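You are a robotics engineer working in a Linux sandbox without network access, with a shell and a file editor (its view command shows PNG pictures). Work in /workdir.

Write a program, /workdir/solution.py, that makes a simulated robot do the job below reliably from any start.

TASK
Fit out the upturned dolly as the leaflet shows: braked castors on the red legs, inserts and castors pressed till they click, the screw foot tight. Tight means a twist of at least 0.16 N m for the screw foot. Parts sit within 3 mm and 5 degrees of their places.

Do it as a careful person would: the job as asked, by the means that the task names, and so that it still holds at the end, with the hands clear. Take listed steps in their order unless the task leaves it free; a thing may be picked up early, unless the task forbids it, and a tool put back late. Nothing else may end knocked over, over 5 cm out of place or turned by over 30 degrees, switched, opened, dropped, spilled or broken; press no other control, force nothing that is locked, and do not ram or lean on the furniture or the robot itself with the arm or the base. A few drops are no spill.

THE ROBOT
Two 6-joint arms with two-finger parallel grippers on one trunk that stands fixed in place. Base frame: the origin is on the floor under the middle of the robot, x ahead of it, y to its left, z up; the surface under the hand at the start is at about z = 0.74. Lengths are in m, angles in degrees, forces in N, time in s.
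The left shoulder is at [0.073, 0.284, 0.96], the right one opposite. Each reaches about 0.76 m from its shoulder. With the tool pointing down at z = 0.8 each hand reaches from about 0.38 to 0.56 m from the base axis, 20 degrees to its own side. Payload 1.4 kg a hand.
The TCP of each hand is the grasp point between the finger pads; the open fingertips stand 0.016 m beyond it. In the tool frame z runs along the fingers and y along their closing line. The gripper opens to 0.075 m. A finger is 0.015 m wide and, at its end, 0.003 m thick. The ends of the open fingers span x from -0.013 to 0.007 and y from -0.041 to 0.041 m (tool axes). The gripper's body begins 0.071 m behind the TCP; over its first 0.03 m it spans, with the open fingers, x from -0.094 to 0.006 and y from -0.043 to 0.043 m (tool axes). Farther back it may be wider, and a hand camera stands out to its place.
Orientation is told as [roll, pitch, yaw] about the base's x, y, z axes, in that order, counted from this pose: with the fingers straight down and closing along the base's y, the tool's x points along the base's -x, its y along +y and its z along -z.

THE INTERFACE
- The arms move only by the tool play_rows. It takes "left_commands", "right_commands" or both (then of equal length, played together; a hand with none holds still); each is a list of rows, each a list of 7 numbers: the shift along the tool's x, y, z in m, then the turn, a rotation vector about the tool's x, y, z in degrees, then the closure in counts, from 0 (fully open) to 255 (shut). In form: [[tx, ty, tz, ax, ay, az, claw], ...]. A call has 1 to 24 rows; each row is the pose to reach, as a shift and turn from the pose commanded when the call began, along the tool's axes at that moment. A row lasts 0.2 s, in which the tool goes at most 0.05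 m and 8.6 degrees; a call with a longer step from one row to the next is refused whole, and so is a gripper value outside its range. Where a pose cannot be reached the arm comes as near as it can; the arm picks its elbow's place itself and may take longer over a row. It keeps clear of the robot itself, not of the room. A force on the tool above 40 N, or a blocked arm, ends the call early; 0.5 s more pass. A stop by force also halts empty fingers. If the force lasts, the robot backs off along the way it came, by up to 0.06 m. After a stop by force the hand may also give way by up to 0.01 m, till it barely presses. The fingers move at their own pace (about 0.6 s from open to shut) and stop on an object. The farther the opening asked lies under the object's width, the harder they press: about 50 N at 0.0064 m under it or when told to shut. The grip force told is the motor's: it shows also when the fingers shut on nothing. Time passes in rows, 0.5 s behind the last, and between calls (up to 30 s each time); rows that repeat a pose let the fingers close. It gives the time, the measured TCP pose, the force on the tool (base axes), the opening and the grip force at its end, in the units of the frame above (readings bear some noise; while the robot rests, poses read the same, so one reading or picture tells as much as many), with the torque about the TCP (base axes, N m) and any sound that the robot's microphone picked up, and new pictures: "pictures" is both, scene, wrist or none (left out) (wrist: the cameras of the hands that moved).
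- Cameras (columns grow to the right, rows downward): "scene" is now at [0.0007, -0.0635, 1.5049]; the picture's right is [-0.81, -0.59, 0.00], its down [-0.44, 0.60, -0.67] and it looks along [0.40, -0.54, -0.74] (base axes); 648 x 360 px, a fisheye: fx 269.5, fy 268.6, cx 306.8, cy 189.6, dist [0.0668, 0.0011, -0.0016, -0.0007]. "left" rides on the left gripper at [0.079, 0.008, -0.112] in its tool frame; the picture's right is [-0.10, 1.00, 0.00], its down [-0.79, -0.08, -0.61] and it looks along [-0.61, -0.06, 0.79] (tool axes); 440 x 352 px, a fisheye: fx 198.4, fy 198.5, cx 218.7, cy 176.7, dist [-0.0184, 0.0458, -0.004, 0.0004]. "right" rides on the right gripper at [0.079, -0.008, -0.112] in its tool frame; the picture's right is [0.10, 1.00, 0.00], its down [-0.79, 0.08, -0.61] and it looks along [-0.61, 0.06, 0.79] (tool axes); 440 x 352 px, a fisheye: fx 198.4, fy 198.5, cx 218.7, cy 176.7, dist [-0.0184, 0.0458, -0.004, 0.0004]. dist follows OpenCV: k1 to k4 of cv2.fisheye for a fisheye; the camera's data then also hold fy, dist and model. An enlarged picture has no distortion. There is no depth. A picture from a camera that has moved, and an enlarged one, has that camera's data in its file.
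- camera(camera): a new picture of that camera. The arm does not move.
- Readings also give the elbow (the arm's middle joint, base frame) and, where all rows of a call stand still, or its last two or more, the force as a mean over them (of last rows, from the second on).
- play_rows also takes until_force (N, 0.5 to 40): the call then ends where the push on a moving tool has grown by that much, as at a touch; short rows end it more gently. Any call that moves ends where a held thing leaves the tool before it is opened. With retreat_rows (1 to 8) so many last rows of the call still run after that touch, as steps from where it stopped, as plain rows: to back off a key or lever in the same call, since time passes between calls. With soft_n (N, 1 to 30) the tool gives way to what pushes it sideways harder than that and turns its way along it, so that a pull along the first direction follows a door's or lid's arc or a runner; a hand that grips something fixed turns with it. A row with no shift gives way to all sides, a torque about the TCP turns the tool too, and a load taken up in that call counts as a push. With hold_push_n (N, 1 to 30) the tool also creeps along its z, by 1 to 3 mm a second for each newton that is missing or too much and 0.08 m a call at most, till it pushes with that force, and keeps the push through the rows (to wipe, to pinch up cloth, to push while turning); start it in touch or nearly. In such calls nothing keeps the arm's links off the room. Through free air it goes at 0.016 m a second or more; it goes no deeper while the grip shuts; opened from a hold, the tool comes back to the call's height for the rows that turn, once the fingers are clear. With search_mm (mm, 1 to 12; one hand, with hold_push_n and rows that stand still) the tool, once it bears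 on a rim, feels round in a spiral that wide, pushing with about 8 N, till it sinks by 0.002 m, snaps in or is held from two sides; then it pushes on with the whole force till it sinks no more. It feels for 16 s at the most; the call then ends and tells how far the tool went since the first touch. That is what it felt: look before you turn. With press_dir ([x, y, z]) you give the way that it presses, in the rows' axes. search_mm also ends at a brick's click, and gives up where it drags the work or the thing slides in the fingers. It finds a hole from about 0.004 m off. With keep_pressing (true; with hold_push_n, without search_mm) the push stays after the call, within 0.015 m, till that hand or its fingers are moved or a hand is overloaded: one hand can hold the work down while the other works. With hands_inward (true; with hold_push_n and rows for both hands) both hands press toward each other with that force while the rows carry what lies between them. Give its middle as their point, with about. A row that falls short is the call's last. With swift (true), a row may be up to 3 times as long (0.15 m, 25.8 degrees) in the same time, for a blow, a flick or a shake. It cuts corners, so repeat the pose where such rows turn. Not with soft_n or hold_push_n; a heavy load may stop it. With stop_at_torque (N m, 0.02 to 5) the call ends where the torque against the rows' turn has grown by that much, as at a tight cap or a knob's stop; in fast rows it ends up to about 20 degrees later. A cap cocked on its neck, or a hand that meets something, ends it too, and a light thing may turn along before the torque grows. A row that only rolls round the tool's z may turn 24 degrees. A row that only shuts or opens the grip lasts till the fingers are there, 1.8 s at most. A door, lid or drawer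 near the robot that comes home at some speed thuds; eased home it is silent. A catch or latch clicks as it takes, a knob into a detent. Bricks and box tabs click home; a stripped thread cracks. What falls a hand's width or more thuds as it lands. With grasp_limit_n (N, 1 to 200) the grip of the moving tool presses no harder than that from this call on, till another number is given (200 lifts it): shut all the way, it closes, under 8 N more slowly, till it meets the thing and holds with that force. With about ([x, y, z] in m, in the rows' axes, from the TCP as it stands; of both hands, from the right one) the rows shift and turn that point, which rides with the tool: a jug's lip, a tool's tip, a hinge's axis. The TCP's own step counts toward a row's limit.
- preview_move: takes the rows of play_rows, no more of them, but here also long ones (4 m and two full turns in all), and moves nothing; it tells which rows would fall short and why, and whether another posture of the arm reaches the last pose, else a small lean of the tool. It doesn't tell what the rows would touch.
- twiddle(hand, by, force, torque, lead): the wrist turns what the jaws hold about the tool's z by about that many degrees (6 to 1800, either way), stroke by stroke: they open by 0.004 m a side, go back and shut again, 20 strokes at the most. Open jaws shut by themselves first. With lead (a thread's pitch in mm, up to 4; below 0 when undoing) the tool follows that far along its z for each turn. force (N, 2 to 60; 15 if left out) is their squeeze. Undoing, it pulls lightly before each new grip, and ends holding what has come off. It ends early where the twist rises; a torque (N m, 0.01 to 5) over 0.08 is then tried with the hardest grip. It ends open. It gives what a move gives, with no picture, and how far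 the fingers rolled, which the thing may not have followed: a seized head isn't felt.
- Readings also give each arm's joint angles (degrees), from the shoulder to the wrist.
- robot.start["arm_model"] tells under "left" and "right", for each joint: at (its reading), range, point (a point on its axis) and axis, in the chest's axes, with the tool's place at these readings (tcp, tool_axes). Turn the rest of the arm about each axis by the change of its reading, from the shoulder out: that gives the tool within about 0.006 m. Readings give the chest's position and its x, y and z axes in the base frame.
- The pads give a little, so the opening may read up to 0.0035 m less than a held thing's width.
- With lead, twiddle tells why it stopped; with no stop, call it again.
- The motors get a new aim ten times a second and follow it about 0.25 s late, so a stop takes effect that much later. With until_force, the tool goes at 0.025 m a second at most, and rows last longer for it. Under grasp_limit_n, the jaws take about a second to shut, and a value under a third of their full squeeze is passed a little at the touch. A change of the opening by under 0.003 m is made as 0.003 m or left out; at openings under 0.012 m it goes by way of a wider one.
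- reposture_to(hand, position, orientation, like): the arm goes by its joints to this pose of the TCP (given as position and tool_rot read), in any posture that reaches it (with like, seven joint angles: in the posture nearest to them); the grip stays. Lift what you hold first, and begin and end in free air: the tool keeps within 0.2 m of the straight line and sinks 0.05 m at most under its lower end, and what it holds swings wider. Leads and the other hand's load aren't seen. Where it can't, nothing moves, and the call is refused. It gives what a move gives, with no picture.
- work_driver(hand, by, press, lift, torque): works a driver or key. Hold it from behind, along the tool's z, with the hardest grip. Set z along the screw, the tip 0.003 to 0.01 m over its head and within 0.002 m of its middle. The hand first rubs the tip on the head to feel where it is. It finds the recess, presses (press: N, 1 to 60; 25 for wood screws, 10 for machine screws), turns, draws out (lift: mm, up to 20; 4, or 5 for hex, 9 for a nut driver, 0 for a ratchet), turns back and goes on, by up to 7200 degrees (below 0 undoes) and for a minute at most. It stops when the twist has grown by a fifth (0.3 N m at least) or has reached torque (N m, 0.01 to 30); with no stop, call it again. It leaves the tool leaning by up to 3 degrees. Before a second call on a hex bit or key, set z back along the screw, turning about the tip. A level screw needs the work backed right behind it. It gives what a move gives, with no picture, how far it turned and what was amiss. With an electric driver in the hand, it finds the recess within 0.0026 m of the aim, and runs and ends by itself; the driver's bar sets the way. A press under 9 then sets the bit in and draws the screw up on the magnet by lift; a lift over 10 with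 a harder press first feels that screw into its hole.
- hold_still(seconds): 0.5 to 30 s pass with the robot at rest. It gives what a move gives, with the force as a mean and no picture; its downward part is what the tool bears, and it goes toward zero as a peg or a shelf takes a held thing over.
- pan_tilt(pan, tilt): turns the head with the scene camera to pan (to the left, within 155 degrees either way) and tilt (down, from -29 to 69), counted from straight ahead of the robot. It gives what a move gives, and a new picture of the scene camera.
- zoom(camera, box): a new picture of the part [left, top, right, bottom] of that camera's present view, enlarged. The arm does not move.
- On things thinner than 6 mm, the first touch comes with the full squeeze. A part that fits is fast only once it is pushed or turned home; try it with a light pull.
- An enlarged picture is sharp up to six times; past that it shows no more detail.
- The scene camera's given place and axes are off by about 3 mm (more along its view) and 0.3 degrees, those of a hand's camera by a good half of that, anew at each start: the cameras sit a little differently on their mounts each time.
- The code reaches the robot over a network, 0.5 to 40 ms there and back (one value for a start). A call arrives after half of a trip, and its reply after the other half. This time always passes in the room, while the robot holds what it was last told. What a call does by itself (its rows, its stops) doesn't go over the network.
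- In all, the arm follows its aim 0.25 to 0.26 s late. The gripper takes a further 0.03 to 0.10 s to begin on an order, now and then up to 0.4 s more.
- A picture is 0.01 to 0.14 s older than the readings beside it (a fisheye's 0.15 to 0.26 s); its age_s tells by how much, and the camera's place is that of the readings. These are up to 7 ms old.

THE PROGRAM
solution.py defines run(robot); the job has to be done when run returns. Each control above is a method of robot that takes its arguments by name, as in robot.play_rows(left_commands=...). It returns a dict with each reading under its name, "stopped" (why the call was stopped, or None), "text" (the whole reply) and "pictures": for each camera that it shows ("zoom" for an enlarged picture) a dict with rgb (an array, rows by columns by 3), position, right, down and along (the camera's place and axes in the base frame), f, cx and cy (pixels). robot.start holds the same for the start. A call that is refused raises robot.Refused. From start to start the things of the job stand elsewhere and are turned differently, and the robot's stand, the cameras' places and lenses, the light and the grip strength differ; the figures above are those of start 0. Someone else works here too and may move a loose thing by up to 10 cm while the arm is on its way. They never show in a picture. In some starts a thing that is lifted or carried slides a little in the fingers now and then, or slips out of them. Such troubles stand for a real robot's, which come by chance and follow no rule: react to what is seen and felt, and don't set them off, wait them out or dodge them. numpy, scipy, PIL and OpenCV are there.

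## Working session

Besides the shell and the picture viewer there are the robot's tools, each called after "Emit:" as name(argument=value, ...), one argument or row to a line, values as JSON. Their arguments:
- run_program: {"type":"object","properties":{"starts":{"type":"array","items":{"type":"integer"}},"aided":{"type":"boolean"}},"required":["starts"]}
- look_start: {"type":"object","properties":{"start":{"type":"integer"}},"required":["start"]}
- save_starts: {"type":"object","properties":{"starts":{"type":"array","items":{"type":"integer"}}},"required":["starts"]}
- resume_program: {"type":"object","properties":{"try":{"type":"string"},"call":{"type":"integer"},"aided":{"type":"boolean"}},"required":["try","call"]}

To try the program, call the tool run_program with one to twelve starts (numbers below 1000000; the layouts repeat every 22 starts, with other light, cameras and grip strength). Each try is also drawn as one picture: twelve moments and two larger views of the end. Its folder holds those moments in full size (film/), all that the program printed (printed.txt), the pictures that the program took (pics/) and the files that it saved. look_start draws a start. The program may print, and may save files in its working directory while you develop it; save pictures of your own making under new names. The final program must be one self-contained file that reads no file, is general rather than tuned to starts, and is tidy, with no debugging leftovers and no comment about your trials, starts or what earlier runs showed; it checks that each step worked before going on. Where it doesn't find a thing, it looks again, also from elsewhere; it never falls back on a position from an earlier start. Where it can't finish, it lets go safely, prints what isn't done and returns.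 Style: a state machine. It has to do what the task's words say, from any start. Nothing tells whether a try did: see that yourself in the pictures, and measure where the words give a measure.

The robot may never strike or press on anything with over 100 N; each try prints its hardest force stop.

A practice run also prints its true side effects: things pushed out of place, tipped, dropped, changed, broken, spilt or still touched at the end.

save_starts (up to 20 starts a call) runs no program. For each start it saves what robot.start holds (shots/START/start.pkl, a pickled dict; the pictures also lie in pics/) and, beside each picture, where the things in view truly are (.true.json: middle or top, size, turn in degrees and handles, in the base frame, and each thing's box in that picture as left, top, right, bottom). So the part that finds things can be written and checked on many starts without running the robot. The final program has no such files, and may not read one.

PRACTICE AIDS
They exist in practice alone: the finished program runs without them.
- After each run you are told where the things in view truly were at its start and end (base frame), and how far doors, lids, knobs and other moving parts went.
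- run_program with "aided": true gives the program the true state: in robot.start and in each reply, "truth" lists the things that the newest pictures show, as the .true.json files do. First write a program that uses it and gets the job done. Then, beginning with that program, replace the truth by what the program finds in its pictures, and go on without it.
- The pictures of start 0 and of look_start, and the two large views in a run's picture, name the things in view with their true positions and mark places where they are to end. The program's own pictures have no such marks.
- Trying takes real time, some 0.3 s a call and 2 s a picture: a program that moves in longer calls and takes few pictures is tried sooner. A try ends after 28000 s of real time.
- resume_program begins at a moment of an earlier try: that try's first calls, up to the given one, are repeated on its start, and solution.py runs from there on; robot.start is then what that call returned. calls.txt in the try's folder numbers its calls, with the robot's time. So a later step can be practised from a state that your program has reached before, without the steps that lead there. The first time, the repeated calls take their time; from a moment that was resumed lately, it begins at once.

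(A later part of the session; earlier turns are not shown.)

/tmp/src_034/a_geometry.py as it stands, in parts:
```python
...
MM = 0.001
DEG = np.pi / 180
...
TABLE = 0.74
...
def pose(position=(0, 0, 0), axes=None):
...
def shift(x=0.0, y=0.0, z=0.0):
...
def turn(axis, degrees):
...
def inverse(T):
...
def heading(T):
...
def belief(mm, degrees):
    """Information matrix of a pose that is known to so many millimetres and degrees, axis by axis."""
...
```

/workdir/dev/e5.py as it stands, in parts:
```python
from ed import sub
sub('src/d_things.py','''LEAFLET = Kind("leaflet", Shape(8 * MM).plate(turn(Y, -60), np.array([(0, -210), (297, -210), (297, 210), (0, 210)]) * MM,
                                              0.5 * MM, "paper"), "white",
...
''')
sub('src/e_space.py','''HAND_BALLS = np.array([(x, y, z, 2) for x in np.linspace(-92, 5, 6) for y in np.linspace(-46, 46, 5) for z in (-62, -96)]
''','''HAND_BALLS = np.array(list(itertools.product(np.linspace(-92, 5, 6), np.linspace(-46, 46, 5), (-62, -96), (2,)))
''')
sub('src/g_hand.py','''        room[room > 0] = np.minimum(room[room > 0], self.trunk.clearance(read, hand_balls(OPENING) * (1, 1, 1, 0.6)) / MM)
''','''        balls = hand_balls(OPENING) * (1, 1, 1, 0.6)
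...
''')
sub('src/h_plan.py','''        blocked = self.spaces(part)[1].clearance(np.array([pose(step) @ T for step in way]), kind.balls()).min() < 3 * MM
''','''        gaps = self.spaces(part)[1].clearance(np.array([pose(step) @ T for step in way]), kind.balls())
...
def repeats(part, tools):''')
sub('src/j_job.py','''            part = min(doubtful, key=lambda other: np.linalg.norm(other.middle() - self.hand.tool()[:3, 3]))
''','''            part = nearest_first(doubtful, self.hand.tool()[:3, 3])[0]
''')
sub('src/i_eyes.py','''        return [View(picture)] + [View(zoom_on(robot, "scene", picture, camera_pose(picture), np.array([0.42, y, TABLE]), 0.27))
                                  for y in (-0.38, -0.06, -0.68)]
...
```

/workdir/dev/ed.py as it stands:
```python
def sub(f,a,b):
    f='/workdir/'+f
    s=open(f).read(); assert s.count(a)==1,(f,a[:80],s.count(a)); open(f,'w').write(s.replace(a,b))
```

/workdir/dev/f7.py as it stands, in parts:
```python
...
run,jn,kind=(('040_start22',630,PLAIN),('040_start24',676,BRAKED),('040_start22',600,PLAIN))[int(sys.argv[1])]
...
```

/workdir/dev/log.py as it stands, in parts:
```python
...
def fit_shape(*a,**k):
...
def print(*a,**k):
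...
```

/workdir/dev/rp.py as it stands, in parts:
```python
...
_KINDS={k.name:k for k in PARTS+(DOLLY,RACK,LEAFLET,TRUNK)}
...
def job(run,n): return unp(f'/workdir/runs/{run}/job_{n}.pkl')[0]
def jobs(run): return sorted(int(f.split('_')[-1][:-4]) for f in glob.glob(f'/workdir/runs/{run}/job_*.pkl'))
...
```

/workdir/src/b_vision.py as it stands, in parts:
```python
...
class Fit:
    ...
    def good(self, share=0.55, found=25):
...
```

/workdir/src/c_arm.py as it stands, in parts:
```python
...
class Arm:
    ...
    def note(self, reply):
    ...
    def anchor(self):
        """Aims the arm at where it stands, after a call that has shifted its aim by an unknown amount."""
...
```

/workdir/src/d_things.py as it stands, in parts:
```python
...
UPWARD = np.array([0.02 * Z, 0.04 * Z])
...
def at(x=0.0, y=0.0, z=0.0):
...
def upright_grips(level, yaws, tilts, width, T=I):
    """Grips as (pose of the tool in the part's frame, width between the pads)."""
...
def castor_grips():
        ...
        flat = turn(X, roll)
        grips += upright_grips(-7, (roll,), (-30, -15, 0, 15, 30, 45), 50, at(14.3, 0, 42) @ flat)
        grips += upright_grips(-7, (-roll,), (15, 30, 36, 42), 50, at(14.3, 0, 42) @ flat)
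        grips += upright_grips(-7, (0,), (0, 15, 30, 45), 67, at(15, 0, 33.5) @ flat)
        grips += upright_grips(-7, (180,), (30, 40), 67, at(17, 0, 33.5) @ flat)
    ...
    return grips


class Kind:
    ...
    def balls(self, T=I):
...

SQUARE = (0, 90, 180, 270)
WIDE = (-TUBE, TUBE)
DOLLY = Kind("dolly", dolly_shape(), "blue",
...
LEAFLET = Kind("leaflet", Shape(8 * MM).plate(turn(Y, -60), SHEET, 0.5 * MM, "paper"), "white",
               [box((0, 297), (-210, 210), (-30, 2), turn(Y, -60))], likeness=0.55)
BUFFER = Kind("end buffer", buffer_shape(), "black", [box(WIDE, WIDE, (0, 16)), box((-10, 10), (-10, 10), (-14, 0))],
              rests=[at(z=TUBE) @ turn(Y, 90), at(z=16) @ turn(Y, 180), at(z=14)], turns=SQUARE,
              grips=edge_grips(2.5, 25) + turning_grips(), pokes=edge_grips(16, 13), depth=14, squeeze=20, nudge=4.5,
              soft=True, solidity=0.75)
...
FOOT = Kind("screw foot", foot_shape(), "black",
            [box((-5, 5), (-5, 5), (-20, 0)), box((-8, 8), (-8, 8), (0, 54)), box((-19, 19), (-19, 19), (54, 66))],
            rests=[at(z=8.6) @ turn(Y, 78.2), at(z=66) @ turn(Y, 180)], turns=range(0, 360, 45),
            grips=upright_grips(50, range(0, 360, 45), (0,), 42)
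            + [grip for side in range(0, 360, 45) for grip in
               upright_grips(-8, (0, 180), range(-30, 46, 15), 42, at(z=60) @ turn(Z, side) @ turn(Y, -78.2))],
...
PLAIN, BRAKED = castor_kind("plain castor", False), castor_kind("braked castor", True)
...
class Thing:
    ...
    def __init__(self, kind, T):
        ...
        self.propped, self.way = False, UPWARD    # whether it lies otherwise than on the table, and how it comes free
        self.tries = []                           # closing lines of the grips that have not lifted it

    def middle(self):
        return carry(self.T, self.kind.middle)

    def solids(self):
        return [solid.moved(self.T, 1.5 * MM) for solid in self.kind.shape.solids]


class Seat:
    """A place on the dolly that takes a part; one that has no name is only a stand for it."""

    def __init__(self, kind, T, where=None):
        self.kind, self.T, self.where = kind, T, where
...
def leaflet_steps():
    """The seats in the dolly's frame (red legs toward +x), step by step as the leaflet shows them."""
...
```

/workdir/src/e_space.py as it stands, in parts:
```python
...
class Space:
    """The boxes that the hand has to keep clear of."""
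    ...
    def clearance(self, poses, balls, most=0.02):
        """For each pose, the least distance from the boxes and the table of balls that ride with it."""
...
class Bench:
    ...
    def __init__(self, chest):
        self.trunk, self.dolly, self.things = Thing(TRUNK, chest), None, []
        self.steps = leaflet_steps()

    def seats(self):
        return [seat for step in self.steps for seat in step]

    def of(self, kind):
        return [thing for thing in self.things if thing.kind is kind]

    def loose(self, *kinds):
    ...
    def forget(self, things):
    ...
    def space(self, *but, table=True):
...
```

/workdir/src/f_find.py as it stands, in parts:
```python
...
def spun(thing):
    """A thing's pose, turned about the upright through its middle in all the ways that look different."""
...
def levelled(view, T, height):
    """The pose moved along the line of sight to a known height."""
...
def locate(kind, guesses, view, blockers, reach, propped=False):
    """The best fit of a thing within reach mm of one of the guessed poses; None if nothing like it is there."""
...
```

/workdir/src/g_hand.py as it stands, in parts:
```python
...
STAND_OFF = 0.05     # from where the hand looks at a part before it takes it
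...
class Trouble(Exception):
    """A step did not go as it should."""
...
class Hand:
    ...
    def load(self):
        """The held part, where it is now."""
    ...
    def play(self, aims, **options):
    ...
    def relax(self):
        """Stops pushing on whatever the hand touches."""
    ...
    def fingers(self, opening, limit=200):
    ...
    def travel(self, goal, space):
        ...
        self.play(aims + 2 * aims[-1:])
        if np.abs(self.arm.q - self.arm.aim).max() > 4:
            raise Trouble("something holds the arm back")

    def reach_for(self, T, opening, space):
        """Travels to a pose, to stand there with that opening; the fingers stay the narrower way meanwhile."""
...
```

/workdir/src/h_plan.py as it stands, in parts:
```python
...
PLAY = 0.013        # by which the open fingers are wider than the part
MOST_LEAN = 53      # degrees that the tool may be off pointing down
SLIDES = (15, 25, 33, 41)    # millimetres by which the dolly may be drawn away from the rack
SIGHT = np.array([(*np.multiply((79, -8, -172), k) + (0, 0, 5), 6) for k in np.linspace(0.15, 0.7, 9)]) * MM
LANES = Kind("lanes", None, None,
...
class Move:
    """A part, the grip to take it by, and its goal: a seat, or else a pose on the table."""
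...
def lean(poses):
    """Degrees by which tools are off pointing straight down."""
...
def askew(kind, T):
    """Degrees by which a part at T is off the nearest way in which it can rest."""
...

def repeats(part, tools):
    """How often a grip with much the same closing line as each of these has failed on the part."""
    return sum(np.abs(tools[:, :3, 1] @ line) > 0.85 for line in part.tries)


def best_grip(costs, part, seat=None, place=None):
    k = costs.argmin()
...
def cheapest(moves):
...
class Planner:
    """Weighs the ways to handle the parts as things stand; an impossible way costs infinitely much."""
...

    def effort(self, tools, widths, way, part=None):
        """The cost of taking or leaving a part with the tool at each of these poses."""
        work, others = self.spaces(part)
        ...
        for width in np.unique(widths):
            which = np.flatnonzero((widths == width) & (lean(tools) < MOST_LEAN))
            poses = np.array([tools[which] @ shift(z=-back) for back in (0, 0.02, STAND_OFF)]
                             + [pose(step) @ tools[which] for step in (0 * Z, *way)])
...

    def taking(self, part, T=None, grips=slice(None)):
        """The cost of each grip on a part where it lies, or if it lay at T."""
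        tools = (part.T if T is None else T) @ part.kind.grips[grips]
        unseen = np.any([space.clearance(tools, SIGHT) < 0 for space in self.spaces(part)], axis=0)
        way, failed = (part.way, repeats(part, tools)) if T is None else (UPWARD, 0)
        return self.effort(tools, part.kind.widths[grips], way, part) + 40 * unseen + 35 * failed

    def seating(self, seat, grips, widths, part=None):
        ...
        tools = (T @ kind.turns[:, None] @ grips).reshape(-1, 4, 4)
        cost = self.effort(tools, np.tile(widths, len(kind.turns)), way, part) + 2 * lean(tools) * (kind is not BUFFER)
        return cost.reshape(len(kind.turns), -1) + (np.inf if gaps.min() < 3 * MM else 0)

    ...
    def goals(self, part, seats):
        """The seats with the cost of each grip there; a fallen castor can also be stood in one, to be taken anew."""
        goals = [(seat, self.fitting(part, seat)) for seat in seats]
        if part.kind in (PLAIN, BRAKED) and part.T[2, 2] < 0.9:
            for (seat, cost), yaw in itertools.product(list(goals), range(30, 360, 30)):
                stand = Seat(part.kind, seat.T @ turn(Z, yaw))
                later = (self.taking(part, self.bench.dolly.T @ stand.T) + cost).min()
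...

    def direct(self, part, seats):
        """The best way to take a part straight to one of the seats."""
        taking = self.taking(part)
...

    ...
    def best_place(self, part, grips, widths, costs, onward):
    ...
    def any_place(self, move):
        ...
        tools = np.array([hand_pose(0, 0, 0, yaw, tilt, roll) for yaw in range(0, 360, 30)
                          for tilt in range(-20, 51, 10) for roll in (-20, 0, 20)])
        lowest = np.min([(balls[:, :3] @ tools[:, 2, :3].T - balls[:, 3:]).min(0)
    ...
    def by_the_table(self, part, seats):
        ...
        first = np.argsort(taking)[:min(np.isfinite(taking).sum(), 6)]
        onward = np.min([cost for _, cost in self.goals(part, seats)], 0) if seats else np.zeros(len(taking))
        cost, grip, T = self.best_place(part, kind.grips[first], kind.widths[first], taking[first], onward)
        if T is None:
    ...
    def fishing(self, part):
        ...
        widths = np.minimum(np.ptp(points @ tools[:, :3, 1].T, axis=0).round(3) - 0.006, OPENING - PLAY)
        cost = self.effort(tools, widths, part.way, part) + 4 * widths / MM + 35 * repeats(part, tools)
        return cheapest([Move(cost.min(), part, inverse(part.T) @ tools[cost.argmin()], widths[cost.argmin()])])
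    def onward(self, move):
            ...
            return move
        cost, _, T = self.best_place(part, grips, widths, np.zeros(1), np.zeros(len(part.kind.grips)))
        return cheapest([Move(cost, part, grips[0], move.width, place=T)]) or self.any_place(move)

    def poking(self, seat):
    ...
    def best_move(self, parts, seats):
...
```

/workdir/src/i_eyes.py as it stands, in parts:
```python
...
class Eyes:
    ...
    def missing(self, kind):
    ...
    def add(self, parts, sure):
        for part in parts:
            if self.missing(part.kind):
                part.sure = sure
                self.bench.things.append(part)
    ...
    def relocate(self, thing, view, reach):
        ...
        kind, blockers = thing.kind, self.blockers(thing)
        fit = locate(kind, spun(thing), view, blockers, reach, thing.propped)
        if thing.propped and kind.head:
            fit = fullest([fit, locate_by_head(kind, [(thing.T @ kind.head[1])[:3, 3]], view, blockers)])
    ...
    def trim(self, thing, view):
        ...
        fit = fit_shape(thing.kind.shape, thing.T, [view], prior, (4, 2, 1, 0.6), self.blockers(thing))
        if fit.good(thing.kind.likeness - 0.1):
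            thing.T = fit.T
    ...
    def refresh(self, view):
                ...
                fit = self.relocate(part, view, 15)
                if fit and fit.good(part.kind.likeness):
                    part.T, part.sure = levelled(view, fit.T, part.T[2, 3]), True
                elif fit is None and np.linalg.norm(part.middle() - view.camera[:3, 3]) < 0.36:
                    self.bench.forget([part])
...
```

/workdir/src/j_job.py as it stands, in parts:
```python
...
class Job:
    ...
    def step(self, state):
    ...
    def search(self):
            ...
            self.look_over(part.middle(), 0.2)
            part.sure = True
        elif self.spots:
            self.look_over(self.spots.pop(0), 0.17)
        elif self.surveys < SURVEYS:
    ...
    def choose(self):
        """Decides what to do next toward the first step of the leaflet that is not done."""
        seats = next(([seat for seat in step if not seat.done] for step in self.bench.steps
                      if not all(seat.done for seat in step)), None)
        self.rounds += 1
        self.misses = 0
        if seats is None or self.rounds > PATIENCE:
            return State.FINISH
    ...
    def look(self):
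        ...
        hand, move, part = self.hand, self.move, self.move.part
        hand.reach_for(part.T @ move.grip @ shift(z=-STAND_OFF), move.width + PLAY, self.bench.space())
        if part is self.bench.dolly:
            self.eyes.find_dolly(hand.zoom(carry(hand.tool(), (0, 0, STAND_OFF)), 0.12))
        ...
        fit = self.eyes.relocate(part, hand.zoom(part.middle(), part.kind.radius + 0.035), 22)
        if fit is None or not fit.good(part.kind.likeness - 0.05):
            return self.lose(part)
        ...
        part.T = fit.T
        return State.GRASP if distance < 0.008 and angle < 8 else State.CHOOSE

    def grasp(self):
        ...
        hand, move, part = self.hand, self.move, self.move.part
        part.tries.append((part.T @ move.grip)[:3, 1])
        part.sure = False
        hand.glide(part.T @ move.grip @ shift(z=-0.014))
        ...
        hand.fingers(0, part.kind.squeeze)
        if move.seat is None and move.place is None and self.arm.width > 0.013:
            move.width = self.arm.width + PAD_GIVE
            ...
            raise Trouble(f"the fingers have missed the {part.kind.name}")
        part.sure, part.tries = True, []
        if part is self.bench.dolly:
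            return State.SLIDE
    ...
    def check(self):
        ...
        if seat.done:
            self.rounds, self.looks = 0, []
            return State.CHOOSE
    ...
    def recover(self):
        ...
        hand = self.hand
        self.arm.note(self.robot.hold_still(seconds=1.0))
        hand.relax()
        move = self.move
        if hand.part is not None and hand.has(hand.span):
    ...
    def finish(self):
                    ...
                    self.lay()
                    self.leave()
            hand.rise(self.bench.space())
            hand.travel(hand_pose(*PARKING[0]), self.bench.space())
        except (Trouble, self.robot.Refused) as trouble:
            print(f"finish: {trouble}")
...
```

```bash
cd /workdir/dev; cat > w1.py <<'E'
from ed import sub
H='src/h_plan.py'; J='src/j_job.py'; D='src/d_things.py'; Y='src/i_eyes.py'; G='src/g_hand.py'; S='src/e_space.py'
sub(H,'''MOST_LEAN = 53      # degrees that the tool may be off pointing down
''','''MOST_LEAN = 53      # degrees that the tool may be off pointing down
STAND_LEAN = 78     # the same where a fallen part is only stood up in a hole
''')
sub(H,'''def repeats(part, tools):
    """How often a grip with much the same closing line as each of these has failed on the part."""
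    return sum(np.abs(tools[:, :3, 1] @ line) > 0.85 for line in part.tries)


''','')
sub(H,'''    def effort(self, tools, widths, way, part=None):
''','''    def effort(self, tools, widths, way, part=None, most_lean=MOST_LEAN):
''')
sub(H,"(lean(tools) < MOST_LEAN))\n            poses","(lean(tools) < most_lean))\n            poses")
sub(H,'''    def taking(self, part, T=None, grips=slice(None)):
        """The cost of each grip on a part where it lies, or if it lay at T."""
        tools = (part.T if T is None else T) @ part.kind.grips[grips]
        unseen = np.any([space.clearance(tools, SIGHT) < 0 for space in self.spaces(part)], axis=0)
        way, failed = (part.way, repeats(part, tools)) if T is None else (UPWARD, 0)
        return self.effort(tools, part.kind.widths[grips], way, part) + 40 * unseen + 35 * failed
''','''    def risk(self, tools, part):
        """The added cost of grips that the camera cannot watch, or that are much like one that has failed there."""
        cost = 40.0 * np.any([space.clearance(tools, SIGHT) < 0 for space in (*self.spaces(part), self.hand.trunk)], 0)
        for T in self.bench.failures:
            alike = 35 * (np.abs(tools[:, :3, 1] @ T[:3, 1]) > 0.85) + 20 * (tools[:, :3, 0] @ T[:3, 0] > 0.9)
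            cost += alike * (np.linalg.norm(tools[:, :3, 3] - T[:3, 3], axis=1) < 0.03)
        return cost

    def taking(self, part, T=None, grips=slice(None)):
        """The cost of each grip on a part where it lies, or if it lay at T."""
        tools = (part.T if T is None else T) @ part.kind.grips[grips]
        way = part.way if T is None else UPWARD
        return self.effort(tools, part.kind.widths[grips], way, part) + self.risk(tools, part)
''')
sub(H,'''        cost = self.effort(tools, np.tile(widths, len(kind.turns)), way, part) + 2 * lean(tools) * (kind is not BUFFER)
''','''        most_lean = MOST_LEAN if seat.where and kind is not FOOT else STAND_LEAN
        cost = self.effort(tools, np.tile(widths, len(kind.turns)), way, part, most_lean)
        cost += 2 * lean(tools) * (kind is not BUFFER)
''')
sub(H,'''        if part.kind in (PLAIN, BRAKED) and part.T[2, 2] < 0.9:
            for (seat, cost), yaw in itertools.product(list(goals), range(30, 360, 30)):
''','''        if part.fallen() and part.kind is not FOOT:
            for (seat, cost), yaw in itertools.product(list(goals), range(0, 360, 15)):
''')
sub(H,"for roll in (-20, 0, 20)])","for roll in (-45, -20, 0, 20, 45)])")
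sub(H,"+ 4 * widths / MM + 35 * repeats(part, tools)","+ self.risk(tools, part) + 4 * widths / MM")
sub(D,'''        self.tries = []                           # closing lines of the grips that have not lifted it

    def middle(self):
        return carry(self.T, self.kind.middle)
''','''
    def middle(self):
        return carry(self.T, self.kind.middle)

    def fallen(self):
        return self.kind.head is not None and self.T[2, 2] < 0.9

    def likeness(self):
        """The share of its outline that has to be found; less of a fallen part's, which shows more bare steel."""
        return 0.48 if self.fallen() else self.kind.likeness
''')
sub(D,"rests=[at(z=8.6) @ turn(Y, 78.2), at(z=66) @ turn(Y, 180)],","rests=[at(z=8.6) @ turn(Y, 78.2)],")
sub(S,'''        self.steps = leaflet_steps()
''','''        self.steps = leaflet_steps()
        self.failures = []    # poses of the tool in the grips that have come to nothing
''')
sub(Y,'''        fit = locate(kind, spun(thing), view, blockers, reach, thing.propped)
''','''        if thing.fallen():
            fit = fit_shape(kind.shape, thing.T, [view], belief(3, 3), (4, 2, 1, 0.6), blockers)
            if fit.good(0.52):
                return fit
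        fit = locate(kind, spun(thing), view, blockers, reach, thing.propped)
''')
sub(Y,"if fit.good(thing.kind.likeness - 0.1):","if fit.good(thing.likeness() - 0.1):")
sub(Y,'''                if fit and fit.good(part.kind.likeness):
                    part.T, part.sure = levelled(view, fit.T, part.T[2, 3]), True
''','''                if fit and fit.good(part.likeness()):
                    part.T, part.sure = fit.T if part.propped else levelled(view, fit.T, part.T[2, 3]), True
''')
sub(Y,'''        for part in parts:
            if self.missing(part.kind):
''','''        """Takes in the parts that have been found, but not their drawings on the leaflet."""
        leaflet = Space(self.bench.of(LEAFLET), table=False)
        for part in parts:
            if self.missing(part.kind) and leaflet.clearance(part.T[None], part.kind.balls())[0] > -8 * MM:
''')
sub(G,'''        if np.abs(self.arm.q - self.arm.aim).max() > 4:
            raise Trouble("something holds the arm back")
''','''        lag = np.abs(self.arm.q - self.arm.aim).max()
        if lag > 1.6:
            self.arm.anchor()
            if lag > 4:
                raise Trouble("the arm has not got to its aim")
            self.play(3 * corners[-1:])
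''')
sub(J,'''        hand.reach_for(part.T @ move.grip @ shift(z=-STAND_OFF), move.width + PLAY, self.bench.space())
''','''        self.bench.failures.append(part.T @ move.grip)    # till the grip has worked
        hand.reach_for(part.T @ move.grip @ shift(z=-STAND_OFF), move.width + PLAY, self.bench.space())
''')
sub(J,"if fit is None or not fit.good(part.kind.likeness - 0.05):","if fit is None or not fit.good(part.likeness() - 0.05):")
sub(J,'''        return State.GRASP if distance < 0.008 and angle < 8 else State.CHOOSE
''','''        if distance < 0.008 and angle < 8:
            return State.GRASP
        self.bench.failures.pop()
        return State.CHOOSE
''')
sub(J,'''        part.tries.append((part.T @ move.grip)[:3, 1])
''','')
sub(J,"and self.arm.width > 0.013:","and self.arm.width > 0.005:")
sub(J,'''        part.sure, part.tries = True, []
''','''        part.sure = True
        self.bench.failures.pop()
''')
sub(J,"self.rounds, self.looks = 0, []","self.rounds, self.looks, self.bench.failures = 0, [], []")
sub(J,'''        self.arm.note(self.robot.hold_still(seconds=1.0))
        hand.relax()
''','''        self.arm.note(self.robot.hold_still(seconds=1.0))
        self.arm.anchor()
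''')
sub(J,'''                    self.leave()
            hand.rise''','''                    self.leave()
            else:
                hand.fingers(self.arm.width + PLAY)
            hand.rise''')
E
python w1.py; grep -n "tries" ../src/*.py; sed -i 's/^def job(run,n): return unp(\(.*\))\[0\]$/def job(run,n):\n    J=unp(\1)[0]; J.bench.__dict__.setdefault("failures",[]); return J/' rp.py; grep -n "def job" -A2 rp.py; python v1.py 043_start17 750
```

```text
12:def job(run,n):
13-    J=unp(f'/workdir/runs/{run}/job_{n}.pkl')[0]; J.bench.__dict__.setdefault("failures",[]); return J
14:def jobs(run): return sorted(int(f.split('_')[-1][:-4]) for f in glob.glob(f'/workdir/runs/{run}/job_*.pkl'))
15-def clear(J,T,width,part=None):
16-    for t in J.bench.things+[J.bench.trunk]:
['blue corner 1', 'blue corner 2'] dolly [ 0.372 -0.409] rack [ 0.353 -0.106]
[0.294 0.013 0.756] up [-0.11 -0.99 -0.08] stem dir [-0.87  0.49  0.08]
taking {12: 7, 13: 12, 16: 20, 24: 62}
   blue corner 1 0 {49: 138, 50: 136}
   blue corner 2 0 {}
   None 0 {49: 178, 50: 176, 52: 237}
   None 15 {49: 175}
   None 30 {48: 175}
   None 45 {48: 175}
   None 60 {48: 175}
   None 75 {16: 279, 17: 219, 18: 202, 19: 184}
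   None 90 {35: 195}
   None 105 {34: 238, 35: 184}
   None 120 {48: 184}
   None 135 {48: 238}
   None 165 {47: 411, 48: 359, 49: 358}
   None 180 {47: 411, 49: 358, 50: 368}
   None -165 {50: 374}
   None -120 {51: 237}
   None -105 {}
   None -90 {18: 221, 19: 194, 33: 233, 34: 209, 35: 185}
   None -75 {}
   None -60 {}
   None -45 {51: 175}
   None -30 {51: 175}
   None -15 {49: 192, 50: 182}
   None 0 {10: 224}
   None 15 {10: 225, 11: 281, 46: 235, 48: 180, 49: 180}
   None 30 {46: 225, 47: 225, 48: 180, 49: 180}
   None 45 {46: 224, 48: 179}
   None 60 {46: 222, 48: 177}
   None 75 {10: 223, 46: 222, 48: 177}
   None 90 {46: 222, 48: 177}
   None 105 {26: 239, 35: 190, 46: 222, 48: 177}
   None 120 {26: 232, 27: 277, 35: 263, 48: 187}
   None -105 {51: 177, 53: 222}
   None -90 {51: 177, 53: 222}
   None -75 {19: 187, 51: 177, 53: 222}
   None -60 {10: 222, 11: 268, 16: 267, 17: 222, 18: 204, 19: 186, 51: 177, 53: 268}
   None -45 {10: 222}
   None -30 {10: 222, 11: 267}
   None -15 {10: 223, 51: 178, 53: 232}
places [(0.3, 0.02), (0.24, 0.04), (0.27, 0.02), (0.27, 0.04), (0.32, 0.02), (0.3, 0.04), (0.32, -0.01), (0.24, 0.02), (0.34, 0.02), (0.32, 0.04), (0.34, -0.01), (0.3, -0.01)]
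```

```bash
cd /workdir/dev; python - <<'E'
from ed import sub
sub('src/j_job.py','''        self.arm.note(self.robot.hold_still(seconds=1.0))
        self.arm.anchor()
''','''        self.arm.note(self.robot.hold_still(seconds=1.0))
        hand.relax()
''')
E
cat > v6.py <<'E'
from rp import *
import rp
rp.View=lambda *a: None; rp.load=lambda *a: None
class U(rp._U):
    def persistent_load(s,k): return None if k=='robot' or (isinstance(k,tuple) and k[0]=='V') else rp._KINDS[k] if isinstance(k,str) else State[k[1]]
for run in sorted(glob.glob('/workdir/runs/04[03]_start*')):
    out=[]
    for f in glob.glob(run+'/snap/*_relocate.pkl')+glob.glob(run+'/snap/*_find_load.pkl'):
        J,a=U(open(f,'rb')).load(); out.append((np.abs(J.arm.q-J.arm.aim).max(),int(f.split('/')[-1].split('_')[0])))
    if out:
        out.sort(reverse=True); print(run.split('/')[-1],len(out),'median %.2f'%np.median([o[0] for o in out]),['%.1f#%d'%o for o in out[:5]])
E
python v6.py
```

```text
040_start22 59 median 0.42 ['1.0#100', '0.9#98', '0.9#135', '0.8#90', '0.7#65']
040_start23 54 median 0.39 ['1.2#15', '0.9#80', '0.9#95', '0.9#112', '0.9#118']
040_start24 50 median 0.47 ['1.6#22', '1.2#17', '1.1#98', '0.9#66', '0.8#78']
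040_start25 49 median 0.44 ['1.1#92', '1.0#12', '1.0#73', '0.9#24', '0.9#71']
040_start26 57 median 0.45 ['0.8#71', '0.8#85', '0.7#100', '0.7#79', '0.7#116']
040_start27 47 median 0.46 ['1.4#30', '1.3#82', '1.0#61', '0.9#41', '0.9#109']
040_start30 51 median 0.42 ['1.6#75', '1.2#112', '1.1#37', '0.8#67', '0.8#13']
040_start31 55 median 0.43 ['1.0#117', '1.0#95', '0.9#30', '0.9#119', '0.9#73']
040_start32 68 median 0.43 ['1.3#140', '1.0#106', '0.9#35', '0.9#125', '0.8#119']
040_start33 69 median 0.41 ['0.9#125', '0.8#99', '0.8#31', '0.8#30', '0.8#12']
040_start34 50 median 0.38 ['1.0#102', '1.0#112', '0.8#69', '0.7#22', '0.6#79']
040_start40 52 median 0.49 ['1.3#92', '1.2#61', '1.1#74', '0.8#97', '0.8#111']
043_start0 96 median 0.38 ['1.5#127', '1.0#158', '0.9#157', '0.9#98', '0.9#116']
043_start1 84 median 0.51 ['1.7#36', '1.3#142', '1.2#131', '1.1#65', '1.0#150']
043_start11 66 median 0.41 ['1.8#103', '1.4#95', '1.3#99', '1.2#89', '1.2#101']
043_start13 63 median 0.53 ['1.8#66', '1.7#81', '1.4#114', '1.3#78', '1.3#80']
043_start14 66 median 0.43 ['3.7#129', '3.4#131', '2.6#132', '2.4#128', '2.3#127']
043_start17 99 median 0.41 ['1.0#13', '1.0#86', '0.9#214', '0.8#12', '0.8#191']
043_start2 75 median 0.43 ['1.4#156', '1.3#103', '1.0#80', '0.9#107', '0.8#22']
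043_start3 38 median 0.36 ['1.0#67', '0.9#30', '0.9#11', '0.9#45', '0.7#52']
043_start5 81 median 0.48 ['1.5#162', '1.4#165', '1.4#136', '1.4#159', '1.4#164']
043_start6 70 median 0.41 ['1.7#131', '0.7#39', '0.7#16', '0.7#107', '0.7#35']
043_start8 64 median 0.52 ['1.2#93', '1.1#73', '1.0#85', '0.9#52', '0.8#89']
043_start9 55 median 0.39 ['1.1#91', '0.9#25', '0.7#105', '0.7#77', '0.7#41']
```

```bash
cd /workdir/dev; (timeout 560 python f7.py 0 > /tmp/f7_0.txt 2>&1 &) ; cat > v7.py <<'E'
from rp import *
for st in sys.argv[1:]:
    run='043_start'+st; seen=[]
    for n in jobs(run):
        J=job(run,n)
        seats=next(([s for s in st if not s.done] for st in J.bench.steps if not all(s.done for s in st)),None)
        if not seats: continue
        parts=[p for p in J.bench.loose(seats[0].kind) if p.fallen()]
        for p in parts:
            if any(np.linalg.norm(p.middle()-m)<.02 for m in seen): continue
            seen.append(p.middle())
            J.bench.forget([o for o in J.bench.loose(p.kind) if o is not p and not o.fallen()])
            t=time.time(); P=Planner(J.hand,J.bench); m=P.best_move([p],seats) or P.fishing(p)
            g=None if m is None else [k for k,g in enumerate(p.kind.grips) if np.allclose(g,m.grip)]
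            print(st,n,p.kind.name[:6],p.middle().round(2),'up',p.T[2,:3].round(1),'->',None if m is None else ('%s %.0f'%(m.seat.where or 'STAND',heading(m.seat.T)) if m.seat else 'FISH' if m.place is None else m.place[:2,3].round(2)),m and 'c%.0f lean %.0f'%(m.cost,lean(p.T@m.grip)),g,'%.0fs'%(time.time()-t),flush=True)
E
timeout 560 python v7.py 0 1 2 3 5 6 9 13 14 17; cat /tmp/f7_0.txt
```

```text
0 563 plain  [ 0.24 -0.15  0.76] up [-1.  -0.1 -0.2] -> FISH c229 lean 0 [] 4s
0 578 plain  [ 0.4  -0.29  0.76] up [ 1.  -0.  -0.2] -> FISH c120 lean 0 [] 5s
0 597 plain  [0.29 0.02 0.76] up [ 1.   0.  -0.2] -> FISH c124 lean 0 [] 5s
0 658 plain  [0.26 0.01 0.76] up [-0.   1.  -0.1] -> [0.22 0.04] c300 lean 7 [28] 6s
0 674 plain  [0.25 0.04 0.76] up [-0.1  1.  -0.1] -> STAND 105 c246 lean 47 [35] 5s
0 751 plain  [ 0.31 -0.02  0.75] up [ 0.  -1.  -0.1] -> FISH c196 lean 0 [] 3s
1 632 plain  [ 0.24 -0.2   0.75] up [ 0.   1.  -0.1] -> [0.27 0.02] c387 lean 8 [29] 6s
1 647 plain  [ 0.5  -0.24  0.76] up [ 0.   1.  -0.1] -> [0.33 0.  ] c406 lean 23 [30] 6s
1 666 plain  [ 0.37 -0.01  0.76] up [-0.1  1.  -0.1] -> STAND 105 c237 lean 47 [35] 5s
1 816 braked [ 0.37 -0.29  0.77] up [ 0.9 -0.  -0.3] -> FISH c124 lean 0 [] 5s
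2 667 plain  [ 0.41 -0.29  0.76] up [ 1.   0.2 -0.2] -> FISH c248 lean 0 [] 5s
2 771 plain  [ 0.4  -0.09  0.76] up [-0.1 -1.  -0.1] -> STAND -75 c240 lean 47 [19] 3s
2 795 plain  [ 0.44 -0.05  0.75] up [ 0.   1.  -0.1] -> STAND 105 c248 lean 46 [35] 3s
3 282 screw  [ 0.35 -0.26  0.78] up [ 0.1  0.  -1. ] -> FISH c144 lean 0 [] 0s
5 590 plain  [ 0.42 -0.21  0.77] up [-1.   0.  -0.3] -> FISH c136 lean 0 [] 5s
5 655 plain  [ 0.35 -0.07  0.76] up [-0.  -1.  -0.1] -> STAND -60 c366 lean 38 [10] 4s
5 673 plain  [ 0.37 -0.04  0.76] up [-0.1 -1.  -0.1] -> STAND -60 c291 lean 47 [19] 3s
5 745 braked [ 0.35 -0.22  0.75] up [-0.1 -1.  -0.1] -> FISH c248 lean 0 [] 5s
5 761 braked [ 0.48 -0.21  0.78] up [-1.  -0.2 -0. ] -> FISH c160 lean 0 [] 4s
5 801 braked [ 0.63 -0.68  0.85] up [-0.1 -1.   0.1] -> None None None 5s
5 837 braked [ 0.36 -0.01  0.76] up [-0.1 -1.  -0.1] -> red corner 1 0 c202 lean 47 [19] 5s
5 845 braked [ 0.33 -0.07  0.75] up [-0.1 -1.  -0. ] -> [ 0.36 -0.06] c312 lean 9 [20] 6s
6 657 plain  [ 0.19 -0.27  0.75] up [-0.   1.  -0.1] -> None None None 5s
6 675 plain  [ 0.42 -0.18  0.77] up [-1.  -0.  -0.2] -> FISH c132 lean 0 [] 5s
6 726 plain  [ 0.29 -0.02  0.76] up [-0.1 -1.  -0.1] -> [0.31 0.03] c330 lean 8 [21] 6s
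6 743 plain  [ 0.35 -0.01  0.76] up [-0.1 -1.  -0.1] -> STAND 60 c237 lean 47 [19] 6s
9 624 plain  [ 0.48 -0.23  0.75] up [-0.  -1.  -0.1] -> FISH c251 lean 0 [] 6s
9 644 plain  [ 0.18 -0.19  0.75] up [ 0.2  1.  -0.1] -> None None None 5s
9 668 plain  [ 0.35 -0.04  0.76] up [-0.1 -1.  -0.1] -> [0.29 0.04] c317 lean 8 [12] 5s
9 685 plain  [ 0.37 -0.04  0.76] up [-0.1 -1.  -0.1] -> STAND 75 c237 lean 47 [19] 5s
13 677 plain  [ 0.27 -0.23  0.75] up [-0.1 -0.  -1. ] -> FISH c132 lean 0 [] 4s
13 694 plain  [ 0.5  -0.21  0.78] up [ 1.  -0.1  0.2] -> blue corner 1 0 c181 lean 34 [50] 5s
13 699 plain  [ 0.51 -0.22  0.76] up [ 1.   0.1 -0.1] -> STAND -15 c276 lean 36 [52] 5s
13 702 plain  [ 0.27 -0.22  0.78] up [-0.3 -0.  -1. ] -> FISH c128 lean 0 [] 5s
13 706 plain  [ 0.26 -0.21  0.76] up [-0.4 -0.1 -0.9] -> FISH c128 lean 0 [] 5s
14 609 plain  [ 0.2  -0.18  0.75] up [-0.   1.  -0.1] -> FISH c303 lean 0 [] 5s
14 625 plain  [ 0.51 -0.29  0.86] up [ 0.4  0.6 -0.7] -> FISH c215 lean 15 [] 4s
14 635 plain  [ 0.42 -0.16  0.81] up [ 0.9 -0.4  0.3] -> blue corner 1 0 c186 lean 35 [50] 5s
14 660 plain  [ 0.3  -0.02  0.75] up [ 0.   1.  -0.1] -> [ 0.36 -0.05] c445 lean 30 [40] 6s
14 678 plain  [ 0.32 -0.01  0.76] up [-0.1  1.  -0.1] -> [0.3 0. ] c328 lean 8 [36] 6s
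14 696 plain  [ 0.37 -0.04  0.76] up [-0.1  1.  -0.1] -> STAND -90 c248 lean 47 [35] 5s
14 746 plain  [ 0.61 -0.3   0.78] up [-0.  -0.8  0.6] -> STAND 60 c120 lean 34 [5] 4s
17 731 plain  [ 0.46 -0.21  0.75] up [-0.  -1.  -0.1] -> [0.31 0.03] c428 lean 29 [22] 5s
17 750 plain  [0.29 0.01 0.76] up [-0.1 -1.  -0.1] -> STAND -60 c288 lean 21 [16] 6s
17 893 plain  [ 0.56 -0.66  0.78] up [0.1 0.8 0.6] -> blue corner 1 0 c50 lean 50 [1] 3s
040_start22 rack [ 0.36 -0.11] 83 dolly [ 0.36 -0.42]
['blue corner 2']
(0.25, -0.02) FFTST.TFFFF. STTFF...FSST  57s
(0.4, -0.02) TTTTTTTSSSTS TSSSTTSTTTTT  81s
```

```bash
cd /workdir/dev; python v1.py 043_start0 751 | cut -c1-200 | grep -v "{}" ; cat /tmp/f7_0.txt
```

```text
['blue corner 2'] dolly [ 0.37  -0.426] rack [ 0.366 -0.115]
[ 0.311 -0.02   0.752] up [ 0.02 -0.99 -0.11] stem dir [0.99 0.11 0.11]
   blue corner 2 0 {48: 151, 49: 150}
   None 0 {48: 196, 49: 196}
   None 15 {10: 261, 11: 315, 46: 229, 47: 269, 48: 181, 49: 181}
   None 30 {46: 225, 47: 225, 48: 180, 49: 180}
   None 45 {46: 224, 48: 179}
   None 60 {46: 222, 48: 177}
   None 75 {10: 231, 48: 177}
   None 90 {48: 179}
   None 105 {26: 234, 35: 239, 48: 177}
   None 120 {26: 234, 27: 279, 33: 269, 34: 241, 35: 199, 48: 189}
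   None 150 {26: 437, 27: 482, 48: 434, 49: 414}
   None 165 {26: 418, 27: 504, 46: 416, 48: 371}
   None -105 {51: 189}
   None -75 {10: 236, 18: 241, 19: 188, 51: 232}
   None -60 {10: 222, 11: 276, 16: 273, 17: 222, 18: 204, 19: 186, 51: 177, 53: 271}
   None -45 {10: 222, 11: 286}
   None -30 {10: 222, 11: 267}
   None -15 {51: 179, 53: 239}
places [(0.3, 0.02), (0.32, -0.01), (0.24, 0.04), (0.27, 0.02), (0.27, 0.04), (0.32, 0.02), (0.34, -0.01), (0.3, 0.04), (0.24, 0.02), (0.3, -0.01), (0.34, 0.02), (0.37, -0.01)]
040_start22 rack [ 0.36 -0.11] 83 dolly [ 0.36 -0.42]
['blue corner 2']
(0.25, -0.02) FFTST.TFFFF. STTFF...FSST  57s
(0.4, -0.02) TTTTTTTSSSTS TSSSTTSTTTTT  81s
(0.5, -0.03) TTTTTTTSSSTT TTSSSSFSTTTT  79s
```

```bash
cd /workdir/dev; pkill -f f7.py; cat > w2.py <<'E'
from ed import sub
H='src/h_plan.py'; J='src/j_job.py'; D='src/d_things.py'; Y='src/i_eyes.py'; G='src/g_hand.py'; S='src/e_space.py'
sub(D,'''        grips += upright_grips(-7, (roll,), (-30, -15, 0, 15, 30, 45), 50, at(14.3, 0, 42) @ flat)
        grips += upright_grips(-7, (-roll,), (15, 30, 36, 42), 50, at(14.3, 0, 42) @ flat)
''','''        for yaws, tilts in (((roll,), range(-30, 46, 15)), ((-roll,), (0, 15, 30, 36, 42)), (SKEW, (0, 30))):
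            grips += upright_grips(-7, yaws, tilts, 50, at(14.3, 0, 42) @ flat)
''')
sub(D,'''SQUARE = (0, 90, 180, 270)
''','''SQUARE, SKEW = (0, 90, 180, 270), (65, 115, 245, 295)
''')
sub(S,'''    def of(self, kind):
''','''    def open_seats(self):
        """The seats that are left of the leaflet's first unfinished step."""
        return next(filter(None, ([seat for seat in step if not seat.done] for step in self.steps)), [])

    def of(self, kind):
''')
sub(J,'''        seats = next(([seat for seat in step if not seat.done] for step in self.bench.steps
                      if not all(seat.done for seat in step)), None)
''','''        seats = self.bench.open_seats()
''')
sub(J,"if seats is None or self.rounds > PATIENCE:","if not seats or self.rounds > PATIENCE:")
sub(H,'''    def direct(self, part, seats):
''','''    def prospects(self, part, seats):
        """For each grip, the least cost at one of the seats; with no seats, none."""
        return np.min([cost for _, cost in self.goals(part, seats)] or [0 * part.kind.widths], 0)

    def direct(self, part, seats):
''')
sub(H,'''        onward = np.min([cost for _, cost in self.goals(part, seats)], 0) if seats else np.zeros(len(taking))
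''','''        onward = self.prospects(part, seats)
''')
sub(H,'''        cost, _, T = self.best_place(part, grips, widths, np.zeros(1), np.zeros(len(part.kind.grips)))
        return cheapest([Move(cost, part, grips[0], move.width, place=T)]) or self.any_place(move)
''','''        for seats in ([seat for seat in self.bench.open_seats() if seat.kind is part.kind], []):
            cost, _, T = self.best_place(part, grips, widths, np.zeros(1), self.prospects(part, seats))
            if T is not None:
                return Move(cost, part, grips[0], move.width, place=T)
        return self.any_place(move)
''')
E
python w2.py; cat > v8.py <<'E'
# offline chain: plan, execute ideally, repeat
from rp import *
def chain(J,p,seats):
    out=[]
    for it in range(7):
        P=Planner(J.hand,J.bench); m=P.best_move([p],seats) or P.fishing(p)
        if m is None: out.append('NONE'); break
        g=[k for k,g in enumerate(p.kind.grips) if np.allclose(g,m.grip)]
        if m.seat:
            out.append('%s%.0f g%s l%.0f/%.0f'%('SEAT' if m.seat.where else 'STAND',heading(m.seat.T),g,lean(p.T@m.grip),lean(m.grip))); break
        if m.place is None:
            J.bench.forget([p]); J.hand.part,J.hand.hold,J.hand.span=p,inverse(m.grip),m.width; J.arm.width=m.width-.0015
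            m2=Planner(J.hand,J.bench).onward(m); J.hand.part=None; J.arm.width=.06; J.bench.things.append(p)
            if m2 is None: out.append('FISH-NOWHERE'); break
            a=askew(p.kind,m2.place); out.append('FISH w%.0f>%s askew %.0f'%(m.width*1e3,m2.place[:2,3].round(2),a)); T=m2.place
            if a>1:
                c=carry(T,p.kind.middle); rest=min(p.kind.rests,key=lambda r:-r[2,:3]@T[2,:3]); R=turn(Z,np.arctan2(T[1,2],T[0,2])/DEG-np.arctan2(rest[1,2],rest[0,2])/DEG)@rest
                T=pose(np.r_[c[:2],TABLE]-carry(R,p.kind.middle)*(1,1,0))@R
        else: out.append('T g%s>%s'%(g,m.place[:2,3].round(2))); T=m.place
        p.T=T; p.propped=False
    return out
for a in sys.argv[1:]:
    st,n=a.split(':'); J=job('043_start'+st,int(n)); seats=J.bench.open_seats()
    for p in [p for p in J.bench.loose(seats[0].kind) if p.fallen()][-1:]:
        t=time.time(); print(a,p.kind.name[:6],p.middle().round(2),p.T[2,:3].round(1),' | '.join(chain(J,p,seats)),'%.0fs'%(time.time()-t),flush=True)
E
(python v8.py 0:563 0:578 0:597 0:751 1:632 1:647 1:816 2:667 3:282 > /tmp/o1.txt 2>&1 &); python v8.py 5:590 5:745 5:761 6:675 9:624 13:699 14:609 14:660 17:731; sleep 20; cat /tmp/o1.txt
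```

```text
5:590 plain  [ 0.42 -0.21  0.77] [-1.   0.  -0.3] FISH w34>[ 0.35 -0.01] askew 38 | STAND-105 g[49] l37/63 14s
5:745 braked [ 0.35 -0.22  0.75] [-0.1 -1.  -0.1] FISH w62>[ 0.36 -0.06] askew 0 | STAND15 g[18] l35/60 12s
5:761 braked [ 0.48 -0.21  0.78] [-1.  -0.2 -0. ] FISH w40>[ 0.36 -0.05] askew 24 | STAND15 g[28] l32/63 15s
6:675 plain  [ 0.42 -0.18  0.77] [-1.  -0.  -0.2] FISH w33>[ 0.3  -0.02] askew 37 | T g[29]>[ 0.34 -0.01] | STAND75 g[28] l32/63 18s
9:624 plain  [ 0.48 -0.23  0.75] [-0.  -1.  -0.1] FISH w62>[ 0.36 -0.01] askew 0 | STAND75 g[18] l35/60 15s
13:699 plain  [ 0.51 -0.22  0.76] [ 1.   0.1 -0.1] STAND-15 g[70] l36/60 5s
14:609 plain  [ 0.2  -0.18  0.75] [-0.   1.  -0.1] FISH w62>[0.31 0.03] askew 0 | STAND-90 g[49] l37/63 13s
14:660 plain  [ 0.3  -0.02  0.75] [ 0.   1.  -0.1] STAND-90 g[49] l35/63 5s
17:731 plain  [ 0.46 -0.21  0.75] [-0.  -1.  -0.1] STAND-60 g[26] l35/63 6s
0:563 plain  [ 0.24 -0.15  0.76] [-1.  -0.1 -0.2] FISH w47>[0.28 0.  ] askew 42 | T g[52]>[0.22 0.04] | STAND105 g[45] l47/48 20s
0:578 plain  [ 0.4  -0.29  0.76] [ 1.  -0.  -0.2] FISH w30>[0.27 0.01] askew 50 | T g[12]>[0.23 0.06] | STAND75 g[19] l41/54 18s
0:597 plain  [0.29 0.02 0.76] [ 1.   0.  -0.2] FISH w31>[0.27 0.01] askew 51 | T g[12]>[0.23 0.06] | STAND75 g[19] l41/54 19s
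0:751 plain  [ 0.31 -0.02  0.75] [ 0.  -1.  -0.1] FISH w49>[0.29 0.04] askew 0 | STAND-60 g[18] l35/60 9s
1:632 plain  [ 0.24 -0.2   0.75] [ 0.   1.  -0.1] T g[46]>[0.3  0.04] | STAND105 g[45] l47/48 11s
1:647 plain  [ 0.5  -0.24  0.76] [ 0.   1.  -0.1] T g[53]>[ 0.3  -0.01] | STAND105 g[47] l32/63 11s
1:816 braked [ 0.37 -0.29  0.77] [ 0.9 -0.  -0.3] FISH w31>[ 0.29 -0.01] askew 48 | T g[29]>[0.34 0.  ] | SEAT0 g[20] l47/48 19s
```

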